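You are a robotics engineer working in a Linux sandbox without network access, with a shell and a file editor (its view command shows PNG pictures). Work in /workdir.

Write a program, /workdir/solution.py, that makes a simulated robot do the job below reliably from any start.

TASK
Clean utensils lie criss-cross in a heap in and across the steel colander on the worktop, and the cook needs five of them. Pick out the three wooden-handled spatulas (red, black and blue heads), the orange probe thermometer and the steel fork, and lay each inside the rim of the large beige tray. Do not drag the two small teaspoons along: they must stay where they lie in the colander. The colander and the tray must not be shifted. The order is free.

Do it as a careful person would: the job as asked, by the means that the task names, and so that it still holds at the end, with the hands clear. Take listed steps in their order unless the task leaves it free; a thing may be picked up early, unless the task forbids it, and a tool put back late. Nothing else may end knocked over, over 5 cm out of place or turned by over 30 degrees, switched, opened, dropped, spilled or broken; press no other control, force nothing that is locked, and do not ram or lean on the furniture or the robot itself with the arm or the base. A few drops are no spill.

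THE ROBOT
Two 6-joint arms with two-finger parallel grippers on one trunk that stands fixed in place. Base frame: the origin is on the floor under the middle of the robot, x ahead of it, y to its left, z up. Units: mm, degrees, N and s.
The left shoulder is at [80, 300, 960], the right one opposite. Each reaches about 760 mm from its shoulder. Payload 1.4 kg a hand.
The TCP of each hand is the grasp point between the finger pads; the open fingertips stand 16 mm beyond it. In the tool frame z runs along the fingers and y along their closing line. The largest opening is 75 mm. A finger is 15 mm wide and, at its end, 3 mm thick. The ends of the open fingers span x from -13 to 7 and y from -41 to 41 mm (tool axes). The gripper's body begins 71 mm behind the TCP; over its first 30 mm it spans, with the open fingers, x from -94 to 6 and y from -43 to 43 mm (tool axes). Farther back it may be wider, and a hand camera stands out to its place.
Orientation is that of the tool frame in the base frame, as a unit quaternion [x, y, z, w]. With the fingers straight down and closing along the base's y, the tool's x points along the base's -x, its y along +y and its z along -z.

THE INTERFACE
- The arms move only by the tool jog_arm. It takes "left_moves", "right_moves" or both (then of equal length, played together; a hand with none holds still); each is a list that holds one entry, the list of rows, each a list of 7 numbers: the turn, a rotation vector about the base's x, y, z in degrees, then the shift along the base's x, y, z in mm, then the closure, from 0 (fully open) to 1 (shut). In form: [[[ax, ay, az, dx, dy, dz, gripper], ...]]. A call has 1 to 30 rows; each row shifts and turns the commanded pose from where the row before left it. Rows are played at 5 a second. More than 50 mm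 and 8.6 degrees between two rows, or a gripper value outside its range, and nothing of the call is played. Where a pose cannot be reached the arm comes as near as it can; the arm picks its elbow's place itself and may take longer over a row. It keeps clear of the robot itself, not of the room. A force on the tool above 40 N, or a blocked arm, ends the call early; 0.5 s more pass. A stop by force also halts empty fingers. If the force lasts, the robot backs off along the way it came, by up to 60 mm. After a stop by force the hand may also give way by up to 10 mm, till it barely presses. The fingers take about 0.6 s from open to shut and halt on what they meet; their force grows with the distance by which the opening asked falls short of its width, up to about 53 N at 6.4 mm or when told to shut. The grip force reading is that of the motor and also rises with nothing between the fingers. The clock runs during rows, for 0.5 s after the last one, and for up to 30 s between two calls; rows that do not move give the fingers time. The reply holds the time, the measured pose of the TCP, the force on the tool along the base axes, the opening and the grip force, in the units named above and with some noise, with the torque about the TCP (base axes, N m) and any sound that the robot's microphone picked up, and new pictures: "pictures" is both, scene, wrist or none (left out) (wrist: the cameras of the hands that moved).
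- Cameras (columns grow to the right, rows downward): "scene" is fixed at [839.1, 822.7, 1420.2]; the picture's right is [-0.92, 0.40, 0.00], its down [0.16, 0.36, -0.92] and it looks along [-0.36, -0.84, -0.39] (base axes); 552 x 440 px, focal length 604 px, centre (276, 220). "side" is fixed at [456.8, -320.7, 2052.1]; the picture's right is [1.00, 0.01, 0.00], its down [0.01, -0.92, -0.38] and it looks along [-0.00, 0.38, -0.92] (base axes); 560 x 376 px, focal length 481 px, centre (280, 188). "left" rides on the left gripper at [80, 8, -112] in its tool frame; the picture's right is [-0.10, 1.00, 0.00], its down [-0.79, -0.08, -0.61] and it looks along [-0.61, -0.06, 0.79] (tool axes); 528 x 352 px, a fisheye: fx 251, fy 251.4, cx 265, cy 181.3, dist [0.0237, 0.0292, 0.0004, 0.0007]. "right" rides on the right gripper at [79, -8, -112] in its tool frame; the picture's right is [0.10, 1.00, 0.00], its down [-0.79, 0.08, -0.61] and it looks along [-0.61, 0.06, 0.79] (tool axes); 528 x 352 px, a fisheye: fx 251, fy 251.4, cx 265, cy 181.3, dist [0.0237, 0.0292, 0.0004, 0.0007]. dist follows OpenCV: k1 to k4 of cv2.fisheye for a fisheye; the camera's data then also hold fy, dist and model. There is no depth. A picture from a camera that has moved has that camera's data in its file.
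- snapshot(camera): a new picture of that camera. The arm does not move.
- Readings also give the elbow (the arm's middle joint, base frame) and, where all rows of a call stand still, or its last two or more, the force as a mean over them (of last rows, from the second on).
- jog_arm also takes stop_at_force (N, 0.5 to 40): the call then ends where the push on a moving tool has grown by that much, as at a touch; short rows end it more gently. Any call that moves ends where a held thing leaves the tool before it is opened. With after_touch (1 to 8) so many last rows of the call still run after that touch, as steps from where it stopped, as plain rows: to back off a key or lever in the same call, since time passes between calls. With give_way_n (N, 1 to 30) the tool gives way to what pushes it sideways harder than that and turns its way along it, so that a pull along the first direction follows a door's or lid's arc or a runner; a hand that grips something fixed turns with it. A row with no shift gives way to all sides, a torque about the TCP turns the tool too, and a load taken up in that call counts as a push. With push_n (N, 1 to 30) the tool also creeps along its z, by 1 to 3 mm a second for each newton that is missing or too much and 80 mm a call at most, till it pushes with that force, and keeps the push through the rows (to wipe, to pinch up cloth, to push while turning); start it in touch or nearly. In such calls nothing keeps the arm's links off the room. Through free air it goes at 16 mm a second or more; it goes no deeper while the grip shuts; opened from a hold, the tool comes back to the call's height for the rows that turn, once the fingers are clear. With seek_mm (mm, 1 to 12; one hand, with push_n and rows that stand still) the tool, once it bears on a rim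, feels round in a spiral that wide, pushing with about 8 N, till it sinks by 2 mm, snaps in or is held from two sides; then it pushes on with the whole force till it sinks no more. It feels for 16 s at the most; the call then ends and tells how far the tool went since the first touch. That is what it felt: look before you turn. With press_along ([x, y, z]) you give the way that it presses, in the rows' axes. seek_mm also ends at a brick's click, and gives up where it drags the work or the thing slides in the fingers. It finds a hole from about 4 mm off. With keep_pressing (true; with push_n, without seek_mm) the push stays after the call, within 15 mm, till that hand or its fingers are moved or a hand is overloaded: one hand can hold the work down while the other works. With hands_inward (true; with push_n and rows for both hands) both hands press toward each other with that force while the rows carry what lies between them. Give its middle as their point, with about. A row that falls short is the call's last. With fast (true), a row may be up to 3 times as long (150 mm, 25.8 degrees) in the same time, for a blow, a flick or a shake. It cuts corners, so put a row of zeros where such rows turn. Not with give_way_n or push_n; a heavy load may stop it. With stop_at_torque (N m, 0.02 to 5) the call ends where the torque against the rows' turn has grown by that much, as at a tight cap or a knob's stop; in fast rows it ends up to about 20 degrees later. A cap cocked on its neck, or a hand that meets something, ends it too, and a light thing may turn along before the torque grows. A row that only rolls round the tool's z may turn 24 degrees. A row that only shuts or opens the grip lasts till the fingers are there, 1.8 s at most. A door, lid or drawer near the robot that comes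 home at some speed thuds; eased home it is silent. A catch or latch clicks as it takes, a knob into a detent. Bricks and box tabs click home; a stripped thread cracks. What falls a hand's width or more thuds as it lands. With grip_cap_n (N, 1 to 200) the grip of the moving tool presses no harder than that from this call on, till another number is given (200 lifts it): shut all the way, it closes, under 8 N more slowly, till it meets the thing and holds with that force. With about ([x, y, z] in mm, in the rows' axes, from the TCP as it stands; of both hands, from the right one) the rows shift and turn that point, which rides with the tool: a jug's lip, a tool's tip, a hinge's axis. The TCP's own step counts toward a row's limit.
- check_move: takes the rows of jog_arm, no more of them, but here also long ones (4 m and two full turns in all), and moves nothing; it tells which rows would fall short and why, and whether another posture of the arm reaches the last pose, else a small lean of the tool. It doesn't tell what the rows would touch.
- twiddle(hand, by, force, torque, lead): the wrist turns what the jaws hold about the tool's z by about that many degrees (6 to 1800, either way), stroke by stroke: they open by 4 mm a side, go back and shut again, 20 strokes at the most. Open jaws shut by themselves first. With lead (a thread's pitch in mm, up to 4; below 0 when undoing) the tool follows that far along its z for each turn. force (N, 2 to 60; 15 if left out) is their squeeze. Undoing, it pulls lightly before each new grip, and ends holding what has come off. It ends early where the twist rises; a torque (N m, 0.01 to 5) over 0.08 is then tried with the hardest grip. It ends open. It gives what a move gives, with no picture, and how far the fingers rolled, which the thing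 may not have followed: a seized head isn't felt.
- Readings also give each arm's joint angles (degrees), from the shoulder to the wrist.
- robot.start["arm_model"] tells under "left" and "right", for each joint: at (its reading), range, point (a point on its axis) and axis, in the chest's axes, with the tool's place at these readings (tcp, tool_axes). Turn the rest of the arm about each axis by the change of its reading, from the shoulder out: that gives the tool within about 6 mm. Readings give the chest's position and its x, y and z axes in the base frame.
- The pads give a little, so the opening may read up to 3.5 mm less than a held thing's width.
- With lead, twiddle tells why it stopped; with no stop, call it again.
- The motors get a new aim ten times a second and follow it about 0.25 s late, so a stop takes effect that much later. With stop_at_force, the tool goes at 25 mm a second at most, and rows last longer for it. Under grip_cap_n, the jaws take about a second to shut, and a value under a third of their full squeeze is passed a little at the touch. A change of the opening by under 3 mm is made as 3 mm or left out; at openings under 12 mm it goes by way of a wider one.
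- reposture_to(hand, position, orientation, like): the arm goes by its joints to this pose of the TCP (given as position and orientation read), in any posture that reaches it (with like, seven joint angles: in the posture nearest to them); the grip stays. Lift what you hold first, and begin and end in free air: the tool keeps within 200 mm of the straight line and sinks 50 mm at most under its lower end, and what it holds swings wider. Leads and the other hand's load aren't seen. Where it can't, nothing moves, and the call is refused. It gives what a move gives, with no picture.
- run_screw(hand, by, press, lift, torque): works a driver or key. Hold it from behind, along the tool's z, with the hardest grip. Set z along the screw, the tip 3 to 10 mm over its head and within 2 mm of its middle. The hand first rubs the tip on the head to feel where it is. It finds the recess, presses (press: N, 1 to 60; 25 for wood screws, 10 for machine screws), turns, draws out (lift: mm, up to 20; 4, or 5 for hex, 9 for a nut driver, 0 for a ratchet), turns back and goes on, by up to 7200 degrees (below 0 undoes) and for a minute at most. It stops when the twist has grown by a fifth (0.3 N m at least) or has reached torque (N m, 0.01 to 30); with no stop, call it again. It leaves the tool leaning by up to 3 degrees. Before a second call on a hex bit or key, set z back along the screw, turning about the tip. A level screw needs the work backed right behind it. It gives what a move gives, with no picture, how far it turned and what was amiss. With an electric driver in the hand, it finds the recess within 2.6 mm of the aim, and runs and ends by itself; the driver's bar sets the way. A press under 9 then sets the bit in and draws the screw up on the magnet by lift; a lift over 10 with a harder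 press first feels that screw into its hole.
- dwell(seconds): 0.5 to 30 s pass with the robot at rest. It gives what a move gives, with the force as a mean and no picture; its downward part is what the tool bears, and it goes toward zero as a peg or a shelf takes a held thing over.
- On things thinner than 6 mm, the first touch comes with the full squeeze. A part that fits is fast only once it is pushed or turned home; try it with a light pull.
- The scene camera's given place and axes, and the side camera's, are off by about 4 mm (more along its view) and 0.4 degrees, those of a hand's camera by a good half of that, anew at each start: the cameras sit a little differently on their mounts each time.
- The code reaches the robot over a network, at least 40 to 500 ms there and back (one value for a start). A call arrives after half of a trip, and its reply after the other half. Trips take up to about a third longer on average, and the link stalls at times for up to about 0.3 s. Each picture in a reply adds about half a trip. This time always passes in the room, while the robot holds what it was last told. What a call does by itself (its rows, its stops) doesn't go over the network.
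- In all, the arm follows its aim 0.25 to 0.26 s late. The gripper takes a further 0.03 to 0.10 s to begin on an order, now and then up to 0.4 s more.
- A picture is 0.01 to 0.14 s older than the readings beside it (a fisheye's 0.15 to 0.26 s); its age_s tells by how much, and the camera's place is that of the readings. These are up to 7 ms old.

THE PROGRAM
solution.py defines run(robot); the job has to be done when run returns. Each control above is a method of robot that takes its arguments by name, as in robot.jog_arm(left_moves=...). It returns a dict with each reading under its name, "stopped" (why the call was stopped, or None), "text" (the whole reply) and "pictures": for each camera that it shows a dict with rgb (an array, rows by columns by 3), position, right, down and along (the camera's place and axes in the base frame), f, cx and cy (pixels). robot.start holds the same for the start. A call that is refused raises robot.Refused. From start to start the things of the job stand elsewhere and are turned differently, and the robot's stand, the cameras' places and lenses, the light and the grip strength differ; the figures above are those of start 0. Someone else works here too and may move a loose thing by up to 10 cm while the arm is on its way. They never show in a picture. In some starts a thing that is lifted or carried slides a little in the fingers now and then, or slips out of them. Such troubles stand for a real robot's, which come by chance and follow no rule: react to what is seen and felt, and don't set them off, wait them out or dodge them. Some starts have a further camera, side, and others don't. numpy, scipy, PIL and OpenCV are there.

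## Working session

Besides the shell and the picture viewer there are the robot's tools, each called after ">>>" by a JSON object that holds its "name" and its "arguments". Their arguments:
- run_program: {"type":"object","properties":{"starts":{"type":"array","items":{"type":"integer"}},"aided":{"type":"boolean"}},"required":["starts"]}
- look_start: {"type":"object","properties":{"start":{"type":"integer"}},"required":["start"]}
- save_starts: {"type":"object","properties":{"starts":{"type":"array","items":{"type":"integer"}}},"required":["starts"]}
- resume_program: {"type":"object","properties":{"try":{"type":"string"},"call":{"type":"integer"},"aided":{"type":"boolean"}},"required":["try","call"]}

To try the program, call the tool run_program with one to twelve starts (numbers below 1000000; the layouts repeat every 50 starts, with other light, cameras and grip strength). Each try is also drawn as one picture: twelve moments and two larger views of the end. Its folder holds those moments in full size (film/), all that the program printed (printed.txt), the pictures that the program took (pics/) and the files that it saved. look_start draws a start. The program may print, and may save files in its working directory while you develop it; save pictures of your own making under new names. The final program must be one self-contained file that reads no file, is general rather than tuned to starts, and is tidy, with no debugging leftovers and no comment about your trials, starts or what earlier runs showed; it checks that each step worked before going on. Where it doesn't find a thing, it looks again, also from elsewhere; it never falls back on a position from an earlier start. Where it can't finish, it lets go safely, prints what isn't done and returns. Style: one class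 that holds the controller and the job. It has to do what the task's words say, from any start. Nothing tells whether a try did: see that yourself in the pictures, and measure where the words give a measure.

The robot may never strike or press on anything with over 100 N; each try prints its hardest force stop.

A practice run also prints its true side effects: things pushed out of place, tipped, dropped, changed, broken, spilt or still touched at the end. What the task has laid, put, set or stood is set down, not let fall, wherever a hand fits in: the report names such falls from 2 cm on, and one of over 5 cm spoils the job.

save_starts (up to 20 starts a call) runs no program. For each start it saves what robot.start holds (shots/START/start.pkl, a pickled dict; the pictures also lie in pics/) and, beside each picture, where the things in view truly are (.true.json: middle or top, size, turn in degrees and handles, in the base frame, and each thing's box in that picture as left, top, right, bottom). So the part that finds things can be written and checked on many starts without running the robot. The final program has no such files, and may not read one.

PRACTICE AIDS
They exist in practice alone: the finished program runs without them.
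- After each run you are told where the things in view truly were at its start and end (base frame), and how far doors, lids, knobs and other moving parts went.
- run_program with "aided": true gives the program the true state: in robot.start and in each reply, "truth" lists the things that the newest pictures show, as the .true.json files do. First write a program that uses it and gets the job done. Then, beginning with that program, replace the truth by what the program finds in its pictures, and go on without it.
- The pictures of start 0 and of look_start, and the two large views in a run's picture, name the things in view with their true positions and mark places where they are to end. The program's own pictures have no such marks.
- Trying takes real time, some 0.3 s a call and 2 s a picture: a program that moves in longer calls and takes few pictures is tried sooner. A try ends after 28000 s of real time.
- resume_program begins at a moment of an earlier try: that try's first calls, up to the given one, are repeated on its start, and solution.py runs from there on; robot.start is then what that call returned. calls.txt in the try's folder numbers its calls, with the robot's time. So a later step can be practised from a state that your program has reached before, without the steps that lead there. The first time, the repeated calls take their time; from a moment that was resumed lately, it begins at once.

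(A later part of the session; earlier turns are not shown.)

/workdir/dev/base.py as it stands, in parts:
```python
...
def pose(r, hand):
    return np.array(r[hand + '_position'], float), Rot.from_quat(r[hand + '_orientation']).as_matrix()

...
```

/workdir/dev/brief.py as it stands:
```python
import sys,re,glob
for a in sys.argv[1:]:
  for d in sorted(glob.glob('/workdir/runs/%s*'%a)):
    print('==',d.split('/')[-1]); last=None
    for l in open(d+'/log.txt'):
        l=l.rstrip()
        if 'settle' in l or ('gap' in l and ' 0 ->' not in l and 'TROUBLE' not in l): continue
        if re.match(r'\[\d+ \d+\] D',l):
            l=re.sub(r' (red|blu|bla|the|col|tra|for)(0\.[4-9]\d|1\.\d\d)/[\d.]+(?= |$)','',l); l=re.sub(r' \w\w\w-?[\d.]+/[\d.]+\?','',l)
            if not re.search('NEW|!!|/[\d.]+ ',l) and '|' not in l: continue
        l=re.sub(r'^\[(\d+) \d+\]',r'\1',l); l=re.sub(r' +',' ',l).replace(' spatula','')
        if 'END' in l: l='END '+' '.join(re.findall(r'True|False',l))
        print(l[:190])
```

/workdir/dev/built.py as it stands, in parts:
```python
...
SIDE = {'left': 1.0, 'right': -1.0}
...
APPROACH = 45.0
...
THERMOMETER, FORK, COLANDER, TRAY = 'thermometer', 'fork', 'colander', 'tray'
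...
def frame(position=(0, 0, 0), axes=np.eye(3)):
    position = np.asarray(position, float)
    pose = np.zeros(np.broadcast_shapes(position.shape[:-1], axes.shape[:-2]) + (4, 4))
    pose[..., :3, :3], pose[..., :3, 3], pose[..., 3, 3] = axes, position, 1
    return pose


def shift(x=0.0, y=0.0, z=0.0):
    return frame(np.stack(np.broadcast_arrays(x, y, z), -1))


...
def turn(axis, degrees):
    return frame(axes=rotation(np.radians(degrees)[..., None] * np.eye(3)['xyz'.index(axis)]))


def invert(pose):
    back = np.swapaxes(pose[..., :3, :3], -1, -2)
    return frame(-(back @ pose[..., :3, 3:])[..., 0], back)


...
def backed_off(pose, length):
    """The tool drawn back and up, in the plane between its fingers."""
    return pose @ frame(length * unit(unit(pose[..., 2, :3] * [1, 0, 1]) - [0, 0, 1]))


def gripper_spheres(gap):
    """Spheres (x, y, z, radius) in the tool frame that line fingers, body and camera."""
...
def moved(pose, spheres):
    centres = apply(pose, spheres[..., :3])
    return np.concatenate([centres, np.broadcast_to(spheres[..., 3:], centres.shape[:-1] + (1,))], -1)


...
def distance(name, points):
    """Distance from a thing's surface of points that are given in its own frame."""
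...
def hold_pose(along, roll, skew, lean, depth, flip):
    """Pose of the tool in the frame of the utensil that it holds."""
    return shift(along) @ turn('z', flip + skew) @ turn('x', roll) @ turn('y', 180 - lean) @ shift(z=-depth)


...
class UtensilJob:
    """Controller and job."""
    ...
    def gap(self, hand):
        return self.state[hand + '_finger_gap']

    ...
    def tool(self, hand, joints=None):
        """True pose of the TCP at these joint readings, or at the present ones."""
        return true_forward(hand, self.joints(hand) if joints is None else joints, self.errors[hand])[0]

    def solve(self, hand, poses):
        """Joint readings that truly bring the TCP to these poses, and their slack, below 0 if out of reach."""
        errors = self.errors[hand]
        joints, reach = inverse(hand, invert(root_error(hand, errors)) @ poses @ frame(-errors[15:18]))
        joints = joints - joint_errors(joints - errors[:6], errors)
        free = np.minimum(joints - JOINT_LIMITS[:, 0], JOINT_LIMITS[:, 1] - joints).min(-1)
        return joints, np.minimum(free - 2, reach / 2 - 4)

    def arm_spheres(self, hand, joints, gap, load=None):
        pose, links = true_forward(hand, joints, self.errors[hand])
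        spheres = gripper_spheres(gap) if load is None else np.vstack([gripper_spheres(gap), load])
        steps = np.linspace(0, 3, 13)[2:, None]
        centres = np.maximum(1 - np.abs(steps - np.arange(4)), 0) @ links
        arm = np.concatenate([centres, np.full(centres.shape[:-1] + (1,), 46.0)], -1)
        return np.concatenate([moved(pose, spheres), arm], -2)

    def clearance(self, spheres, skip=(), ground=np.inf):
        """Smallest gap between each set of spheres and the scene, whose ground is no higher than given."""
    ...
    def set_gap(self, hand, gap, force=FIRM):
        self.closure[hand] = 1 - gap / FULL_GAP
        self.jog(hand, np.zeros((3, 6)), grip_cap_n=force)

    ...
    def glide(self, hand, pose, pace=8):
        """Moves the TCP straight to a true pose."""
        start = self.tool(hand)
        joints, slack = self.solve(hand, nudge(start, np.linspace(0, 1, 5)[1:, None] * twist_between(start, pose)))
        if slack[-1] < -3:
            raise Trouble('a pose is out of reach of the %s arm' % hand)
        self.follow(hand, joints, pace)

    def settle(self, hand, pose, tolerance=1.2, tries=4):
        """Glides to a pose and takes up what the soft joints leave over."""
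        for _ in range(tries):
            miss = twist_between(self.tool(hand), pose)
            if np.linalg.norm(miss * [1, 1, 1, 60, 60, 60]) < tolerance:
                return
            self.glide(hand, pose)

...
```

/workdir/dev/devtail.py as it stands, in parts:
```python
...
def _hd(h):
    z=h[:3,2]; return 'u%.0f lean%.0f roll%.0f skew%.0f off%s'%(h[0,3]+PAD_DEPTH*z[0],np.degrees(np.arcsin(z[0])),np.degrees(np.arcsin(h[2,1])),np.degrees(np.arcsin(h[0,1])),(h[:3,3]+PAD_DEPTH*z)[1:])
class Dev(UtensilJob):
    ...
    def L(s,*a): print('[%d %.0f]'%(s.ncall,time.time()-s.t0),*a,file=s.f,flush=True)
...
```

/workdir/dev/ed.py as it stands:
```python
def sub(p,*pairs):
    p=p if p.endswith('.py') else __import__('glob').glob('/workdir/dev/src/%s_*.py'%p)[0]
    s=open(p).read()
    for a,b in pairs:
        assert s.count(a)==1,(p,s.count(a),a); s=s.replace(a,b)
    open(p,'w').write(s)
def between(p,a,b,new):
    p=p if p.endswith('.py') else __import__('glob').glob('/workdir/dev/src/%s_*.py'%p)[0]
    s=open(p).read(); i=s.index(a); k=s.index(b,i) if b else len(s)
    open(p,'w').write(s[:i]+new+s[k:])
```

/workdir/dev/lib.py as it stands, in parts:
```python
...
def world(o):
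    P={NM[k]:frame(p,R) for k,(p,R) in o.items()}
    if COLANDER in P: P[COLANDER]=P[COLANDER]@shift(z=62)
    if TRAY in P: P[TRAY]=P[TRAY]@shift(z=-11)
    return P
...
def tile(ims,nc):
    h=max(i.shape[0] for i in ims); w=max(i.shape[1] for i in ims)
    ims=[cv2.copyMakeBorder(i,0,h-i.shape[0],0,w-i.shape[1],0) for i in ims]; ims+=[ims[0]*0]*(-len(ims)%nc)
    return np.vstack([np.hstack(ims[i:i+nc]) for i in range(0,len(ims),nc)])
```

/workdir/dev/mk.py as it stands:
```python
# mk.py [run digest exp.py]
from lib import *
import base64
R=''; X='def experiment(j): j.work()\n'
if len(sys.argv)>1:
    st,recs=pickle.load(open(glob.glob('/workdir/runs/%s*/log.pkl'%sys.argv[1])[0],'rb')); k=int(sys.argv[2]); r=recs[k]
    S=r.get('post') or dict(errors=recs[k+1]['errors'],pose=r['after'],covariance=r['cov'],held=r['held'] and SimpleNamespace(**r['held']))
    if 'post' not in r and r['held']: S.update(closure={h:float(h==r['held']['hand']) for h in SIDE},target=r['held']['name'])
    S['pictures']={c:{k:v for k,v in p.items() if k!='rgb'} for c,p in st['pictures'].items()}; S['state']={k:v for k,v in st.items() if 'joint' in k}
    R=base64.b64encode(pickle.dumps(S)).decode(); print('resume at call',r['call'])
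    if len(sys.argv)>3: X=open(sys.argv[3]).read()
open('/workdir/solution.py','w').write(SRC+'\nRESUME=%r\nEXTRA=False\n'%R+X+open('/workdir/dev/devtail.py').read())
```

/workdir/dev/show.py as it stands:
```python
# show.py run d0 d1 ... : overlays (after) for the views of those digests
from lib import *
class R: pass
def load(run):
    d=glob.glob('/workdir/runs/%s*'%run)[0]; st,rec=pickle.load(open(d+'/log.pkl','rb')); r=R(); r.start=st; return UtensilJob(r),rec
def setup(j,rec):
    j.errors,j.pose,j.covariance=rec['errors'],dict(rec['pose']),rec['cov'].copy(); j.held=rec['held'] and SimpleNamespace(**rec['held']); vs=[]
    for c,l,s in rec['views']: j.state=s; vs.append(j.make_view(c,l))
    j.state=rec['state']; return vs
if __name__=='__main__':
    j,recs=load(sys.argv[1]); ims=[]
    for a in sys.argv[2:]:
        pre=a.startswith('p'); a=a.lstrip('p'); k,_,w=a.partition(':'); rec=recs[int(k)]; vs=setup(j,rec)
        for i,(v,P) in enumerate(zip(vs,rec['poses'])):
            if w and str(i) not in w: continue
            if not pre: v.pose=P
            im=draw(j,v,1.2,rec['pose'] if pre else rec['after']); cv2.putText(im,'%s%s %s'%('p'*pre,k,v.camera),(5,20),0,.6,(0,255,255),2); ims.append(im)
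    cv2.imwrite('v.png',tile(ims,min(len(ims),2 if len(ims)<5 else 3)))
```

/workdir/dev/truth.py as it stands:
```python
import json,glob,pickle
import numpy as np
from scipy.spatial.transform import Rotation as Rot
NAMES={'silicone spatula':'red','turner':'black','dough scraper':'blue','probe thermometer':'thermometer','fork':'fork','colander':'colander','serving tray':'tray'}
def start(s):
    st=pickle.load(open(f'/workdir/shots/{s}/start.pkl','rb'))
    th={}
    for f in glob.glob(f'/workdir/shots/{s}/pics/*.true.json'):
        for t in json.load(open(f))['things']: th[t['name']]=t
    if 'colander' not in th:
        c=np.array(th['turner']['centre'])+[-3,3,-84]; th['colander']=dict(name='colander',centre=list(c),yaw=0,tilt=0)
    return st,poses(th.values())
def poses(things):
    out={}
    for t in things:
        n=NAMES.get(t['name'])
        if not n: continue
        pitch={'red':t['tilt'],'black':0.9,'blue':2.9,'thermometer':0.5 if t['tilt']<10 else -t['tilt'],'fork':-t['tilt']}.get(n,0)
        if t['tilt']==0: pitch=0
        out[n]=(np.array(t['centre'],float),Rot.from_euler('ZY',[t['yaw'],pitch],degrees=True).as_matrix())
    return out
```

View /workdir/dev/v.png

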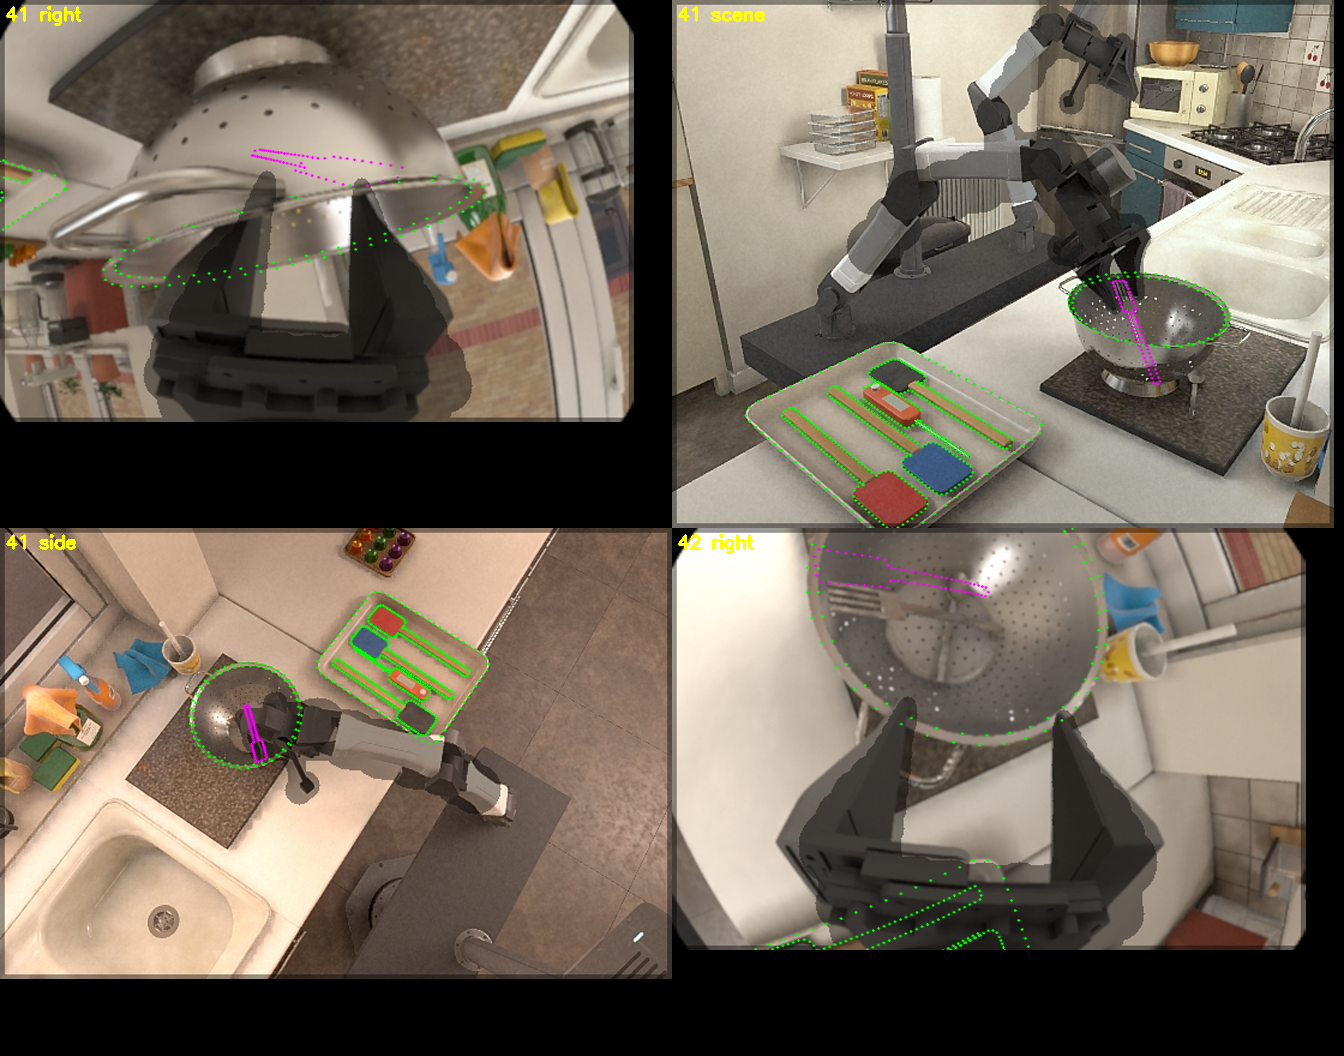

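```bash
cd /workdir/dev; cat > x2.py <<'E'
def experiment(j):
    jog=j.jog; k=[0]
    def spy(h,st,**o):
        jog(h,st,**o); t=j.truth; ims=[j.robot.snapshot(camera=c)['pictures'][c]['rgb'] for c in ('scene','side',h)]; k[0]+=1
        for c,im in zip('abc',ims): cv2.imwrite('s%d%s.png'%(k[0],c),im[...,::-1])
        j.L('   >',k[0],j.tool(h)[:3,3],'F',j.state[h+'_contact_force'],j.gap(h),'col',t[COLANDER]['centre'],t[COLANDER]['yaw'],'fork',t[FORK]['centre'],t[FORK]['yaw'],t[FORK]['tilt'])
    j.jog=spy; h='right'; j.closure[h]=1-44/75
    entry=hold_pose(39,0,0,0,5,0)
    now=invert(j.pose[FORK])@j.tool(h); j.L('now',_hd(now))
    goal=backed_off(j.tool(h),-APPROACH/2.2); j.L('goal',_hd(invert(j.pose[FORK])@goal))
    for w in (12,6,0): j.settle(h,backed_off(goal,w),1.5,2)
    for g in (34,28,22,16,0): j.set_gap(h,g)
    j.set_gap(h,22)
    j.glide(h,backed_off(j.tool(h),APPROACH))
E
python mk.py 008_start19 41 x2.py
```

```text
resume at call 366
```

>>> {"name": "resume_program", "arguments": {"try": "008_start19", "call": 366, "aided": true}}

```text
start 19: the program ran to its end; ended at 477 s after 53 calls; force stops 0; side effects: none; picture: runs/011_start19/film.png
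truly, at the start (base frame, mm): silicone spatula middle [643.0, -140.0, 1085.0], turned 40.0 degrees; serving tray middle [455.0, -488.0, 924.0], turned 0.0 degrees; turner middle [648.0, -143.0, 1072.0], turned 130.0 degrees; dough scraper middle [644.0, -145.0, 1063.0], turned 80.0 degrees; probe thermometer middle [647.0, -139.0, 1048.0], turned 40.0 degrees; fork middle [625.0, -127.0, 996.0], turned 142.0 degrees; thermometer button middle [575.0, -199.0, 1059.0], slid to -0.0 (shut 0.0, open 4.0); washing machine soap drawer middle [472.0, 30.0, 770.0], slid to 0.0 (shut 0.0, open 200.0); washing machine program dial middle [381.0, -148.0, 776.0], turned to -0.0 degrees (shut 0.0, open 315.0); colander middle [645.0, -140.0, 988.0], turned 0.0 degrees; teaspoon middle [647.0, -139.0, 953.0], turned 20.0 degrees; granite board middle [685.0, -72.0, 918.0], turned 0.0 degrees; cold tap middle [813.0, 565.0, 966.0], turned to 0.0 degrees (shut 0.0, open 80.0)
truly, at the end (base frame, mm): silicone spatula middle [433.0, -559.0, 919.0], turned -4.0 degrees; serving tray middle [438.0, -476.0, 924.0], turned -2.0 degrees; turner middle [442.0, -389.0, 919.0], turned 177.0 degrees; dough scraper middle [438.0, -484.0, 919.0], turned -4.0 degrees; probe thermometer middle [454.0, -447.0, 923.0], turned -4.0 degrees; fork middle [628.0, -112.0, 996.0], turned 174.0 degrees; colander middle [652.0, -110.0, 988.0], turned 27.0 degrees; teaspoon middle [654.0, -109.0, 953.0], turned 45.0 degrees; granite board middle [685.0, -72.0, 918.0], turned 0.0 degrees; teaspoon middle [738.0, -139.0, 930.0], turned 107.0 degrees; dish brush middle [888.0, -195.0, 1015.0], turned 0.0 degrees; brush pot middle [888.0, -195.0, 955.0], turned 0.0 degrees; kitchen spray trigger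 middle [950.0, -9.0, 1076.0], turned to -0.0 degrees (shut 0.0, open 22.0); thermometer button middle [360.0, -441.0, 935.0], slid to -0.0 (shut 0.0, open 4.0); blue dish cloth middle [976.0, -133.0, 942.0], its own corners [[1003.0, -164.0, 929.0], [1044.0, -109.0, 953.0], [947.0, -54.0, 929.0], [940.0, -222.0, 930.0]], 49% lying open; kitchen spray middle [975.0, -13.0, 1030.0], turned 170.0 degrees
truly, parts that move: thermometer button slides from 0 (shut) to 4 (open) mm: -0 at the start, -0 to -0 on the way, -0 at the end; washing machine soap drawer slides from 0 (shut) to 200 (open) mm: 0 at the start, 0 to 0 on the way, 0 at the end; washing machine program dial turns from 0 (shut) to 315 (open) degrees: -0 at the start, -0 to -0 on the way, -0 at the end; cold tap turns from 0 (shut) to 80 (open) degrees: 0 at the start, 0 to 0 on the way, 0 at the end; kitchen spray trigger turns from 0 (shut) to 22 (open) degrees: -0 at the start, -0 to -0 on the way, -0 at the end; dishwasher power button slides from 0 (shut) to 2 (open) mm: -0 at the start, -0 to -0 on the way, -0 at the end; dishwasher program dial turns from 0 (shut) to 240 (open) degrees: 0 at the start, 0 to 0 on the way, 0 at the end
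```

```bash
cd /workdir/runs/011_start19; grep -E "  >|now|goal" log.txt | cut -c1-200; python -c "
import cv2,numpy as np
ims=[]
for k in (1,3,5):
    a=cv2.imread('s%da.png'%k)[130:330,280:480]; b=cv2.imread('s%db.png'%k)[90:250,140:300]; c=cv2.imread('s%dc.png'%k)
    ims.append(np.hstack([cv2.resize(a,(352,352),interpolation=cv2.INTER_CUBIC),cv2.resize(b,(352,352),interpolation=cv2.INTER_CUBIC),c]))
cv2.imwrite('/workdir/dev/v.png',np.vstack(ims))"
```

```text
[0 2] now u52 lean-57 roll13 skew22 off[ 9.4 13.8]
[0 2] goal u39 lean-57 roll13 skew22 off[0.5 1.3]
[4 6]    > 1 [ 593.1 -112.9 1022.5] F [1.0, 0.0, 1.8] 43.9 col [645.0, -140.0, 988.0] 0.0 fork [625.0, -127.0, 996.0] 142.0 29
[8 10]    > 2 [ 592.5 -112.2 1020.4] F [7.4, 3.3, 1.9] 43.9 col [645.0, -140.0, 988.0] 0.0 fork [625.0, -127.0, 996.0] 142.0 29
[12 15]    > 3 [ 593.7 -113.1 1022.4] F [4.5, 1.4, 0.8] 43.9 col [645.0, -140.0, 988.0] 0.0 fork [625.0, -127.0, 996.0] 142.0 29
[16 18]    > 4 [ 595.2 -112.6 1022. ] F [5.7, 2.6, 2.1] 43.9 col [645.0, -140.0, 988.0] 0.0 fork [625.0, -127.0, 996.0] 142.0 29
[20 22]    > 5 [ 597.7 -112.1 1019. ] F [1.7, 1.3, 2.9] 43.9 col [645.0, -140.0, 988.0] 0.0 fork [625.0, -127.0, 996.0] 142.0 29
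[24 27]    > 6 [ 598.4 -111.9 1015.1] F [-1.1, 0.4, 2.0] 43.9 col [645.0, -140.0, 988.0] 0.0 fork [625.0, -127.0, 996.0] 142.0 29
[28 33]    > 7 [ 598.6 -112.2 1012.1] F [1.9, 1.1, 1.8] 34.0 col [645.0, -140.0, 988.0] 0.0 fork [624.0, -128.0, 996.0] 143.0 30
[32 39]    > 8 [ 598.7 -111.8 1012.8] F [-3.5, -1.0, -0.4] 28.3 col [645.0, -140.0, 988.0] 0.0 fork [623.0, -129.0, 996.0] 145.0 30
[36 46]    > 9 [ 601.4 -113.5 1015.7] F [-5.0, -2.5, -1.9] 22.3 col [647.0, -135.0, 988.0] 3.0 fork [626.0, -124.0, 997.0] 148.0 34
[40 52]    > 10 [ 602.2 -113.8 1016.7] F [-0.4, -0.1, 1.4] 16.3 col [646.0, -135.0, 988.0] 3.0 fork [626.0, -123.0, 998.0] 148.0 36
[44 60]    > 11 [ 607.8 -116.  1025.1] F [1.5, -0.5, 3.3] 2.5 col [653.0, -109.0, 988.0] 27.0 fork [633.0, -116.0, 1005.0] 169.0 73
[48 65]    > 12 [ 602.6 -115.3 1021.1] F [1.2, -0.3, 3.2] 21.6 col [653.0, -109.0, 988.0] 27.0 fork [633.0, -116.0, 1005.0] 169.0 73
[52 72]    > 13 [ 578.4 -119.3 1049.6] F [6.1, 2.0, 0.6] 21.6 col [652.0, -110.0, 988.0] 27.0 fork [628.0, -112.0, 996.0] 174.0 30
```

View /workdir/dev/v.png

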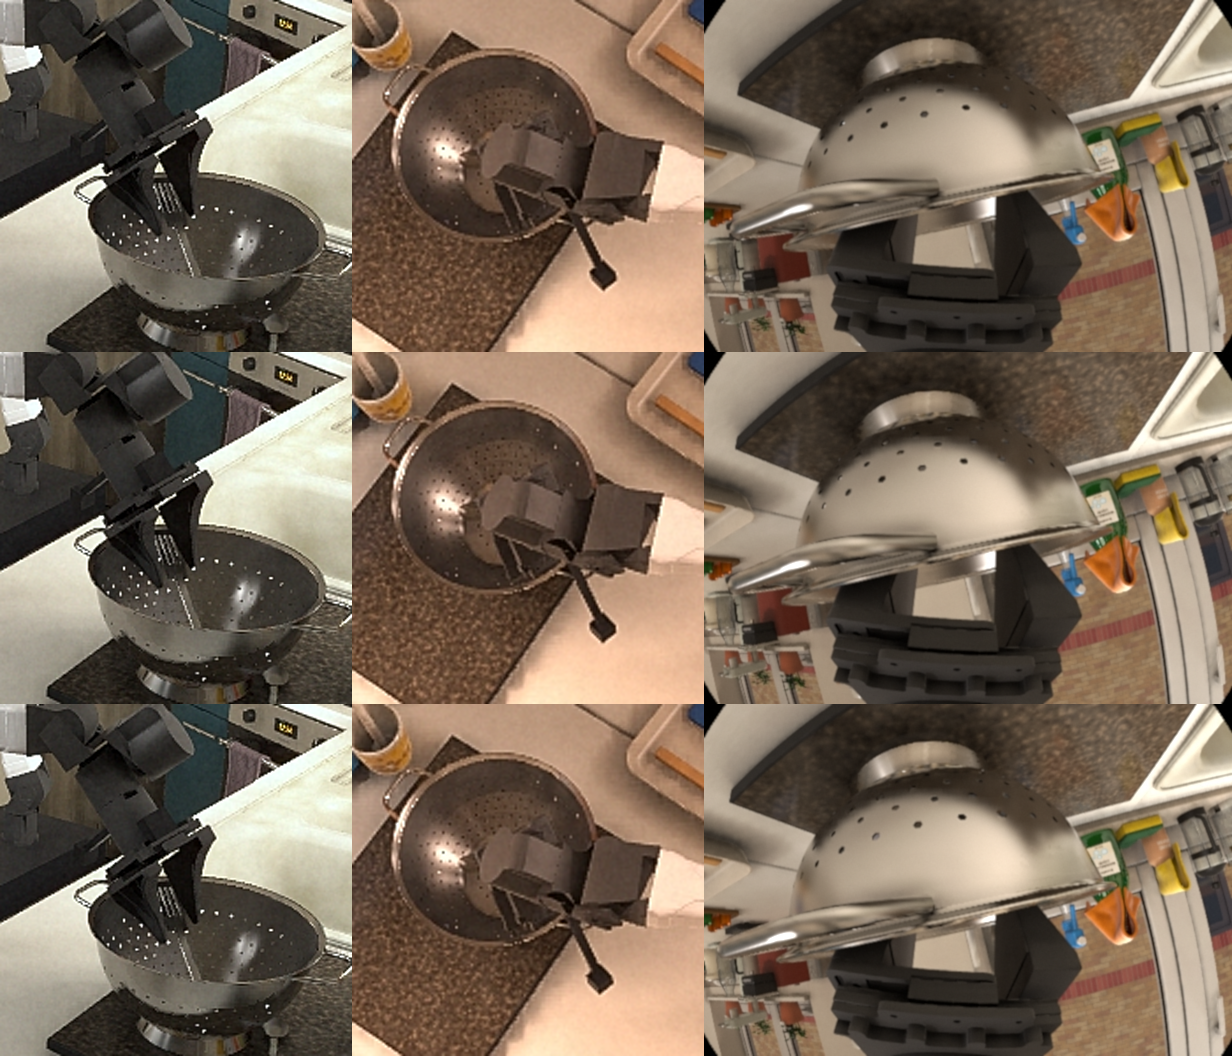

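```bash
cd /workdir/dev; cat > tg.py <<'E'
from lib import *
from multiprocessing import Pool
class R: pass
def one(s):
    st,o=truth.start(s); r=R(); r.start=st; j=UtensilJob(r); P=world(o)
    if FORK not in P: P[FORK]=frame(P[COLANDER][:3,3]+[-20,13,-54])@turn('z',142.)@turn('y',-29.)
    j.pose={n:P[n] for n in (FORK,COLANDER,TRAY)}; out='%d %s'%(s,P[COLANDER][:2,3].round())
    rng=np.random.default_rng(0); N=400000
    for hand in SIDE:
        for (a,b,w) in ((-70,28,10),(28,70,24)):
            t=np.c_[rng.uniform((a,-75,0,-25,3),(b,75,0,100,9),(N,5)),rng.choice((0,180),N)]
            poses=P[FORK]@hold_pose(*t.T); q,sl=j.solve(hand,np.stack([poses,backed_off(poses,15),backed_off(poses,45),shift(z=18)@poses]))
            k=np.nonzero(sl.min(0)>0)[0][:6000]
            if not len(k): out+=' | %s%d none'%(hand[0],w); continue
            room=j.clearance(j.arm_spheres(hand,q[:3,k],w+20)).min(0)
            shut=moved(hold_pose(*t[k].T),gripper_spheres(w+3)); room=np.minimum(room,20*(distance(FORK,shut[...,:3])-shut[...,3]).min(-1))
            ok=room>3
            if not ok.any(): out+=' | %s%d max%.0f'%(hand[0],w,room.max()); continue
            i=k[ok][np.abs(t[k[ok],1]).argmin()]; out+=' | %s%d u%.0f r%.0f l%.0f f%d'%(hand[0],w,t[i,0],t[i,1],t[i,3],t[i,5]>0)
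    return out
if __name__=='__main__':
    with Pool(4) as p:
        for l in p.map(one,[0,4,11,19,20,30,32,36,39,44,46,1,8,10,14,15,24,27,33,34,35,42,43]): print(l)
E
nproc; OMP_NUM_THREADS=1 python tg.py
```

```text
2
Still running in the background as job /tmp/bash_jobs.1000/12b25e3927bd (pid 3671).
```

```bash
top -bn1 | head -15; free -m; cat /tmp/bash_jobs.1000/12b25e3927bd/stdout /tmp/bash_jobs.1000/12b25e3927bd/stderr
```

```text
top - 03:41:50 up  3:36,  0 users,  load average: 0.00, 0.06, 0.16
Tasks: 87 total, 1 running, 86 sleep, 0 d-sleep, 0 stopped, 0 zombie
%Cpu(s):  0.0 us,  0.0 sy,  0.0 ni,100.0 id,  0.0 wa,  0.0 hi,  0.0 si,  0.0 st 
MiB Mem :   3984.7 total,   3604.2 free,    473.1 used,     62.8 buff/cache     
MiB Swap:      0.0 total,      0.0 free,      0.0 used.   3511.6 avail Mem 

  PID USER      PR  NI    VIRT    RES    SHR S  %CPU  %MEM     TIME+ COMMAND
    1 root      10 -10   65892  13644  10036 S   0.0   0.3   0:46.80 process_a+
    2 root      20   0       0      0      0 S   0.0   0.0   0:00.00 kthreadd
    3 root      20   0       0      0      0 S   0.0   0.0   0:00.00 pool_work+
    4 root       0 -20       0      0      0 I   0.0   0.0   0:00.00 kworker/R+
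    5 root       0 -20       0      0      0 I   0.0   0.0   0:00.00 kworker/R+
    6 root       0 -20       0      0      0 I   0.0   0.0   0:00.00 kworker/R+
    7 root       0 -20       0      0      0 I   0.0   0.0   0:00.00 kworker/R+
    8 root       0 -20       0      0      0 I   0.0   0.0   0:00.00 kworker/R+
               total        used        free      shared  buff/cache   available
Mem:            3984         472        3604          13          63        3511
Swap:              0           0           0
2
```

```bash
kill -- -$(cat /tmp/bash_jobs.1000/12b25e3927bd/pid); cd /workdir/dev; python - <<'E'
from ed import *
sub('tg.py',("N=400000","N=60000"),("[:6000]","[:2500]"),("with Pool(4) as p:\n        for l in p.map(one,","if 1:\n        for l in map(one,"),("print(l)","print(l,flush=True)"))
E
time timeout 500 python tg.py
```

```text
0 [643. 260.] | l10 u14 r19 l64 f1 | l24 u48 r0 l73 f1 | r10 none | r24 none
4 [658. 110.] | l10 max-5 | l24 u38 r0 l75 f1 | r10 max-16 | r24 max-12
11 [668. 210.] | l10 max-5 | l24 max3 | r10 none | r24 none
19 [ 645. -140.] | l10 max-13 | l24 max-6 | r10 max0 | r24 max0
20 [636. 110.] | l10 max2 | l24 u48 r0 l73 f1 | r10 max-16 | r24 max-12
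30 [632. 210.] | l10 u15 r18 l62 f1 | l24 u48 r0 l73 f1 | r10 none | r24 none
32 [641. 210.] | l10 u14 r19 l64 f1 | l24 u48 r0 l73 f1 | r10 none | r24 none
36 [691. 210.] | l10 max-7 | l24 max-3 | r10 none | r24 none
39 [650. 160.] | l10 max-2 | l24 u48 r0 l73 f1 | r10 max-23 | r24 max-14
44 [645. 110.] | l10 max-2 | l24 u48 r0 l73 f1 | r10 max-16 | r24 max-12
46 [637. 160.] | l10 max2 | l24 u48 r0 l73 f1 | r10 max-18 | r24 max-12
1 [606. 160.] | l10 u15 r-2 l69 f1 | l24 u48 r0 l73 f1 | r10 max-16 | r24 max-12
8 [602. 110.] | l10 u15 r-2 l69 f1 | l24 u48 r0 l73 f1 | r10 max-14 | r24 max-13
10 [621. 210.] | l10 u15 r-2 l69 f1 | l24 u48 r0 l73 f1 | r10 max-29 | r24 max-20
14 [617. 160.] | l10 u15 r-2 l69 f1 | l24 u48 r0 l73 f1 | r10 max-16 | r24 max-12
15 [611. 110.] | l10 u15 r-2 l69 f1 | l24 u48 r0 l73 f1 | r10 max-15 | r24 max-13
24 [619. 160.] | l10 u15 r-2 l69 f1 | l24 u48 r0 l73 f1 | r10 max-16 | r24 max-12
27 [601. 160.] | l10 u18 r-2 l65 f1 | l24 u48 r0 l73 f1 | r10 max-16 | r24 max-12
33 [605. 160.] | l10 u15 r-2 l69 f1 | l24 u48 r0 l73 f1 | r10 max-16 | r24 max-12
34 [618. 260.] | l10 u13 r7 l68 f1 | l24 u57 r-0 l69 f1 | r10 none | r24 none
35 [611. 160.] | l10 u15 r-2 l69 f1 | l24 u48 r0 l73 f1 | r10 max-16 | r24 max-12
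42 [617. 110.] | l10 u13 r7 l68 f1 | l24 u48 r0 l73 f1 | r10 max-15 | r24 max-13
43 [616. 160.] | l10 u15 r-2 l69 f1 | l24 u48 r0 l73 f1 | r10 max-16 | r24 max-12
real	0m35.289s
user	0m43.575s
sys	0m0.944s
```

```bash
cd /workdir/runs; for d in 007_start0 007_start12 007_start22 008_start8 008_start14 008_start4; do echo == $d; awk '/TAKE fork/{p=1} p' $d/log.txt | grep -E "TAKE|gap .* 0 ->|TROUBLE|LAY|\|" | sed -E 's/ (red|blu|bla|the|tra)[0-9.\/-]+[!?]*//g' | uniq | head -9 | cut -c1-150; done
```

```text
== 007_start0
[253 719] TAKE fork left w 10 cost 7.4 u15 lean-60 roll13 skew8 off[0.1 0.2]
[272 759]   gap left 0 -> 12.2 53.3
[277 768] D30 lss  fork0.44/1.4 col0.65/2.3 | u15 lean-63 roll13 skew-0 off[0.1 0.2]
[282 787] D31 lss  fork0.34/0.9 col0.62/2.8 | u15 lean-63 roll13 skew-0 off[0.1 0.2]
[282 787] LAY cost 4.3 piv 16 [ 8.  11.2  2.2  2.  10.6  8.4] [-42.  36.  -0.] -170
== 007_start12
[246 747] TAKE fork left w 10 cost 2.7 u10 lean-47 roll-3 skew7 off[-0.  -0.1]
[265 788]   gap left 0 -> 9.0 57.9
[270 799] D29 lss  fork0.45/1.5 col0.60/2.1 | u10 lean-48 roll-3 skew-0 off[ 0.  -0.1]
[276 825] D30 lss  fork0.57/0.8 col0.65/2.0 | u10 lean-48 roll-3 skew-0 off[ 0.  -0.1]
[276 825] LAY cost 1.5 piv 0 [ 8.  12.4  0.5  0.6  5.8  6.8] [-42.  20.   0.] 180
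== 007_start22
[257 729] TAKE fork left w 10 cost 0.9 u13 lean-43 roll-0 skew-2 off[ 0.  -0.9]
[274 767]   gap left 0 -> 9.0 56.5
[279 776] D30 lss  fork0.55/0.9 col0.62/2.2 | u13 lean-43 roll-0 skew-0 off[ 0.  -0.9]
[284 799] D31 lss  fork0.48/1.0 col0.55/2.1 | u13 lean-43 roll-0 skew-0 off[ 0.  -0.9]
[284 799] LAY cost 0.4 piv 0 [ 0.  11.8  0.1  0.3 15.9  8.5] [-42.  28.  -0.] 180
== 008_start8
[282 1088] TAKE fork left w 24 cost 8.3 u34 lean-69 roll3 skew-0 off[-0.  -0.3]
[300 1136]   gap left 0 -> 22.8 58.6
[305 1148] D33 lss  for0.42/0.8 col0.66/2.1 {4 -0 -0 y-0 t31/29} | u30 lean-68 roll-8 skew1 off[ 0.6 -0.3]
[311 1183] D34 lss  for0.36/0.9>NEW0.53(10) col0.74/1.8 {-1 0 3 y0 t6/4} | u39 lean-68 roll-9 skew-0 off[-0.9 -3.2]
[311 1183] TAKE fork right w 10 cost 8.6 u-20 lean42 roll0 skew0 off[ 0.  -0.7]
[318 1209] D35 rss  for0.43/0.6 col0.64/2.3 {-0 1 3 y0 t5/5} | u38 lean-69 roll-8 skew-0 off[-1.9 -2. ]
[323 1221] D36 rss  for0.47/0.5 col0.67/2.3 {2 1 2 y-0 t6/5} | u35 lean-70 roll-8 skew-0 off[-1.6 -1.7]
[329 1238]   gap right 0 -> 8.7 59.1
[338 1275] D37 rss  for0.53/0.8 col0.64/2.5 {0 1 1 y-0 t2/5} | u-18 lean44 roll-5 skew0 off[-1.4  0.8]
== 008_start14
[287 1116] TAKE fork left w 10 cost 8.1 u16 lean-61 roll14 skew5 off[0.1 0.2]
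[301 1152] TROUBLE fork the fork is not where it was
[318 1206] TAKE fork left w 24 cost 8.3 u29 lean-68 roll0 skew1 off[-0.  -0.7]
[325 1227] TROUBLE fork the fork is not where it was
[325 1227] TROUBLE fork a pose is out of reach of the left arm
== 008_start4
[287 1027] TAKE fork left w 24 cost 8.4 u28 lean-72 roll5 skew3 off[-0.  -0.2]
[295 1053] TROUBLE fork the fork is not where it was
[295 1053] TROUBLE fork a pose is out of reach of the left arm
```

```bash
cd /workdir/dev; cat > vv.py <<'E'
from show import *
j,recs=load('008_start8'); ims=[]
k=[i for i,r in enumerate(recs) if r['held'] and r['held']['name']==FORK]
print(k)
for i in [k[0]-1]+k[:3]:
    v=setup(j,recs[i])[0]; ims.append(cv2.resize(v.lens['rgb'][60:300,110:420,::-1],None,fx=2,fy=2,interpolation=cv2.INTER_CUBIC))
cv2.imwrite('v.png',(255*(tile(ims,2)/255)**.7).astype(np.uint8))
E
python vv.py
```

```text
[33, 34, 35, 36, 37, 38]
```

View /workdir/dev/v.png

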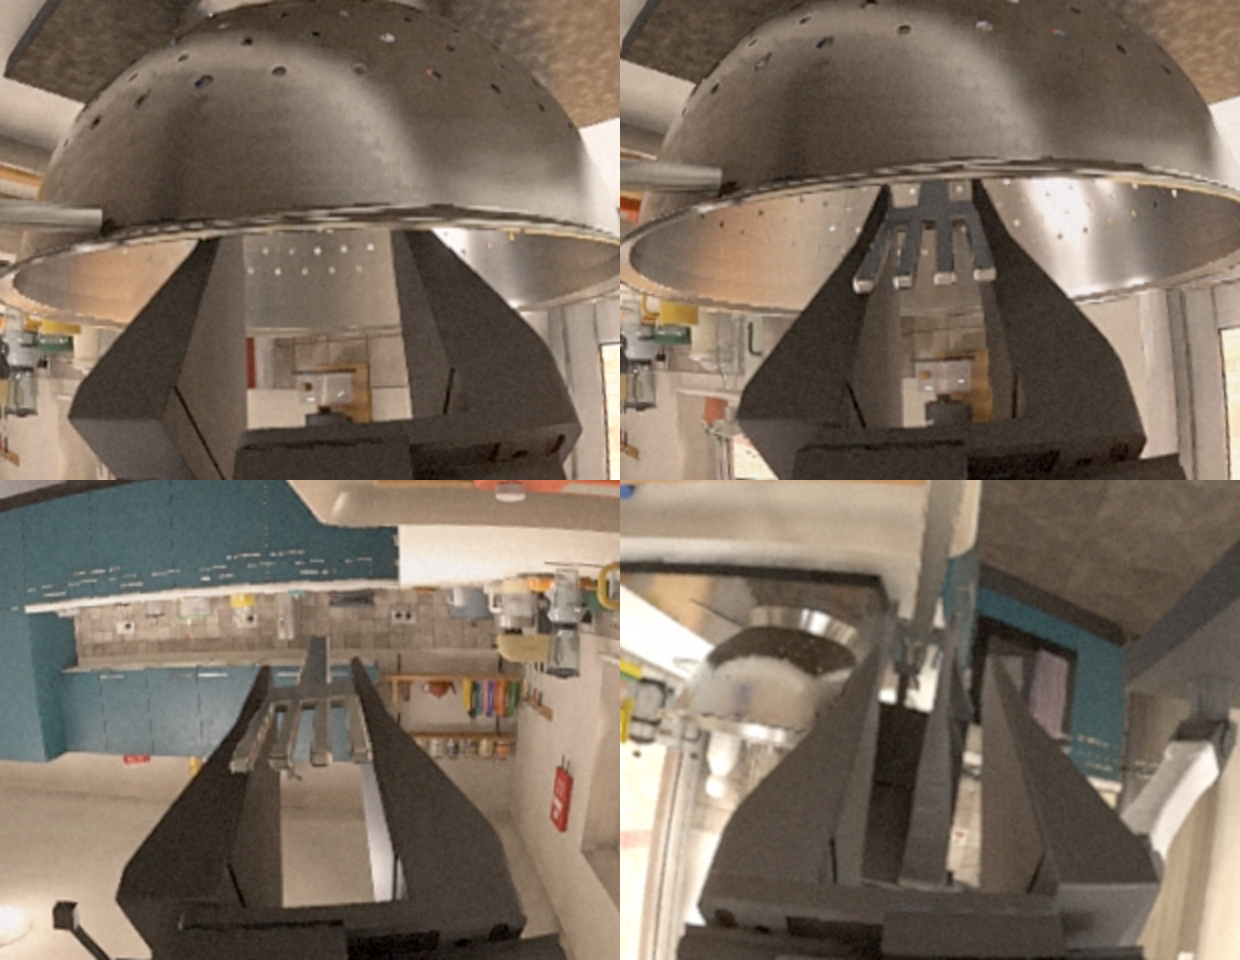

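```bash
cd /workdir/dev; python brief.py 008_start40 | uniq | cut -c1-170 | head -60; python show.py 008_start40 2:0 8:0 21:0 24:02
```

```text
== 008_start40
20 D0 sslrlr red>NEW0.67() blu>NEW0.66() bla>NEW0.76() col>NEW0.62() tra>NEW0.46()
34 D2 lss the>NEW0.61() {1 -1 1 y-0 t6/6}
35 TAKE red right w 18 cost 3.1 u-55 lean54 roll1 skew0 off[ 0. -0.5]
47 D4 rss the0.19/0.8!! {1 -1 1 y-0 t6/6}
53 gap right 0 -> 17.2 57.3
58 D5 rss the0.27/1.0 {-1 -3 2 y1 t5/5} | u-52 lean54 roll-0 skew1 off[ 1.6 -3.3]
63 D6 rss bla0.24/1.3!! the0.22/0.5!! {0 -3 1 y0 t10/9} | u-56 lean54 roll-1 skew0 off[ 1.4 -3.2]
63 LAY cost 2.0 piv 8 [ 0. 10.8 1.5 0.3 58.2 8.5] [ 0. -80. 0.] 0
80 D7 rss bla0.31/1.0 the0.22/0.4!! col0.36/0.7
88 D8 lss bla0.44/2.1>NEW0.76(52) the0.37/1.1>NEW0.60(29) {-1 -1 0 y-0 t1/1}
90 TAKE black right w 18 cost 6.8 u42 lean-25 roll48 skew-0 off[1.9 1.7]
110 gap right 0 -> 18.4 56.7
115 D11 rss {-1 -1 -0 y-1 t1/1} | u41 lean-25 roll48 skew-0 off[0.5 0. ]
120 D12 rss the0.22/0.5!! {0 -0 -1 y-1 t24/24} | u42 lean-25 roll48 skew0 off[0.9 0.1]
120 LAY cost 5.4 piv 0 [24. 12.6 1.8 3.5 20.3 8.5] [ 0. 80. 0.] 180
145 TAKE blue right w 18 cost 2.9 u-52 lean47 roll-16 skew0 off[-0.1 -0.4]
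160 D16 rss the0.39/0.8 {1 -0 -0 y-0 t1/1}
165 gap right 0 -> 19.0 56.7
170 D17 rss the0.34/0.8 {2 -1 -0 y0 t0/1} | u-52 lean47 roll-17 skew0 off[0.2 1. ]
175 D18 rss the0.30/0.6 {1 -1 -0 y-1 t1/1} | u-53 lean47 roll-16 skew0 off[-1.1 0.9]
175 LAY cost 1.7 piv 0 [ 0. 10. 0. 1.6 64.2 7.9] [0. 0. 0.] 0
189 D19 rss the0.20/0.5!!
199 D20 llss the>NEW0.71() {2 -0 0 y0 t39/39}
199 TAKE thermometer left w 3.6 cost 105.8 u44 lean20 roll-40 skew0 off[-1.1 -1.4]
219 gap left 0 -> 3.1 56.9
224 D23 lss the0.46/1.2>NEW0.60(7) {1 -0 -1 y-0 t36/40} | u43 lean19 roll-34 skew-1 off[-3. -3.2]
230 D24 lss {1 -2 -0 y0 t20/17} | u43 lean19 roll-38 skew-2 off[-1.5 -2.2]
230 TROUBLE thermometer no way to lay down the thermometer
235 D25 lss {0 -1 -1 y0 t23/20} | u42 lean19 roll-38 skew-1 off[-2.5 -1.4]
235 TROUBLE thermometer no way to lay down the thermometer
240 D26 lss {0 -0 -1 y-0 t26/23} | u41 lean19 roll-37 skew-1 off[-1.9 -2.1]
240 TROUBLE thermometer no way to lay down the thermometer
241 JOG left None [-11.8 12.2 -3.5] ["left joints allow a turn about the tool's z of: [20.0, -20.0]"]
245 D27 lss {3 -2 -2 y1 t34/22} | u41 lean18 roll-29 skew-1 off[-1.7 -2. ]
245 TROUBLE thermometer no way to lay down the thermometer
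262 D28 lllss the-0.01/3.2!! for>NEW0.78() {-71 24 102 y123 t5/139} | u41 lean18 roll-29 skew-1 off[-1.7 -2. ]
END True True True False False/workdir/dev/brief.py:10: SyntaxWarning: invalid escape sequence '\d'
  if not re.search('NEW|!!|/[\d.]+ ',l) and '|' not in l: continue
```

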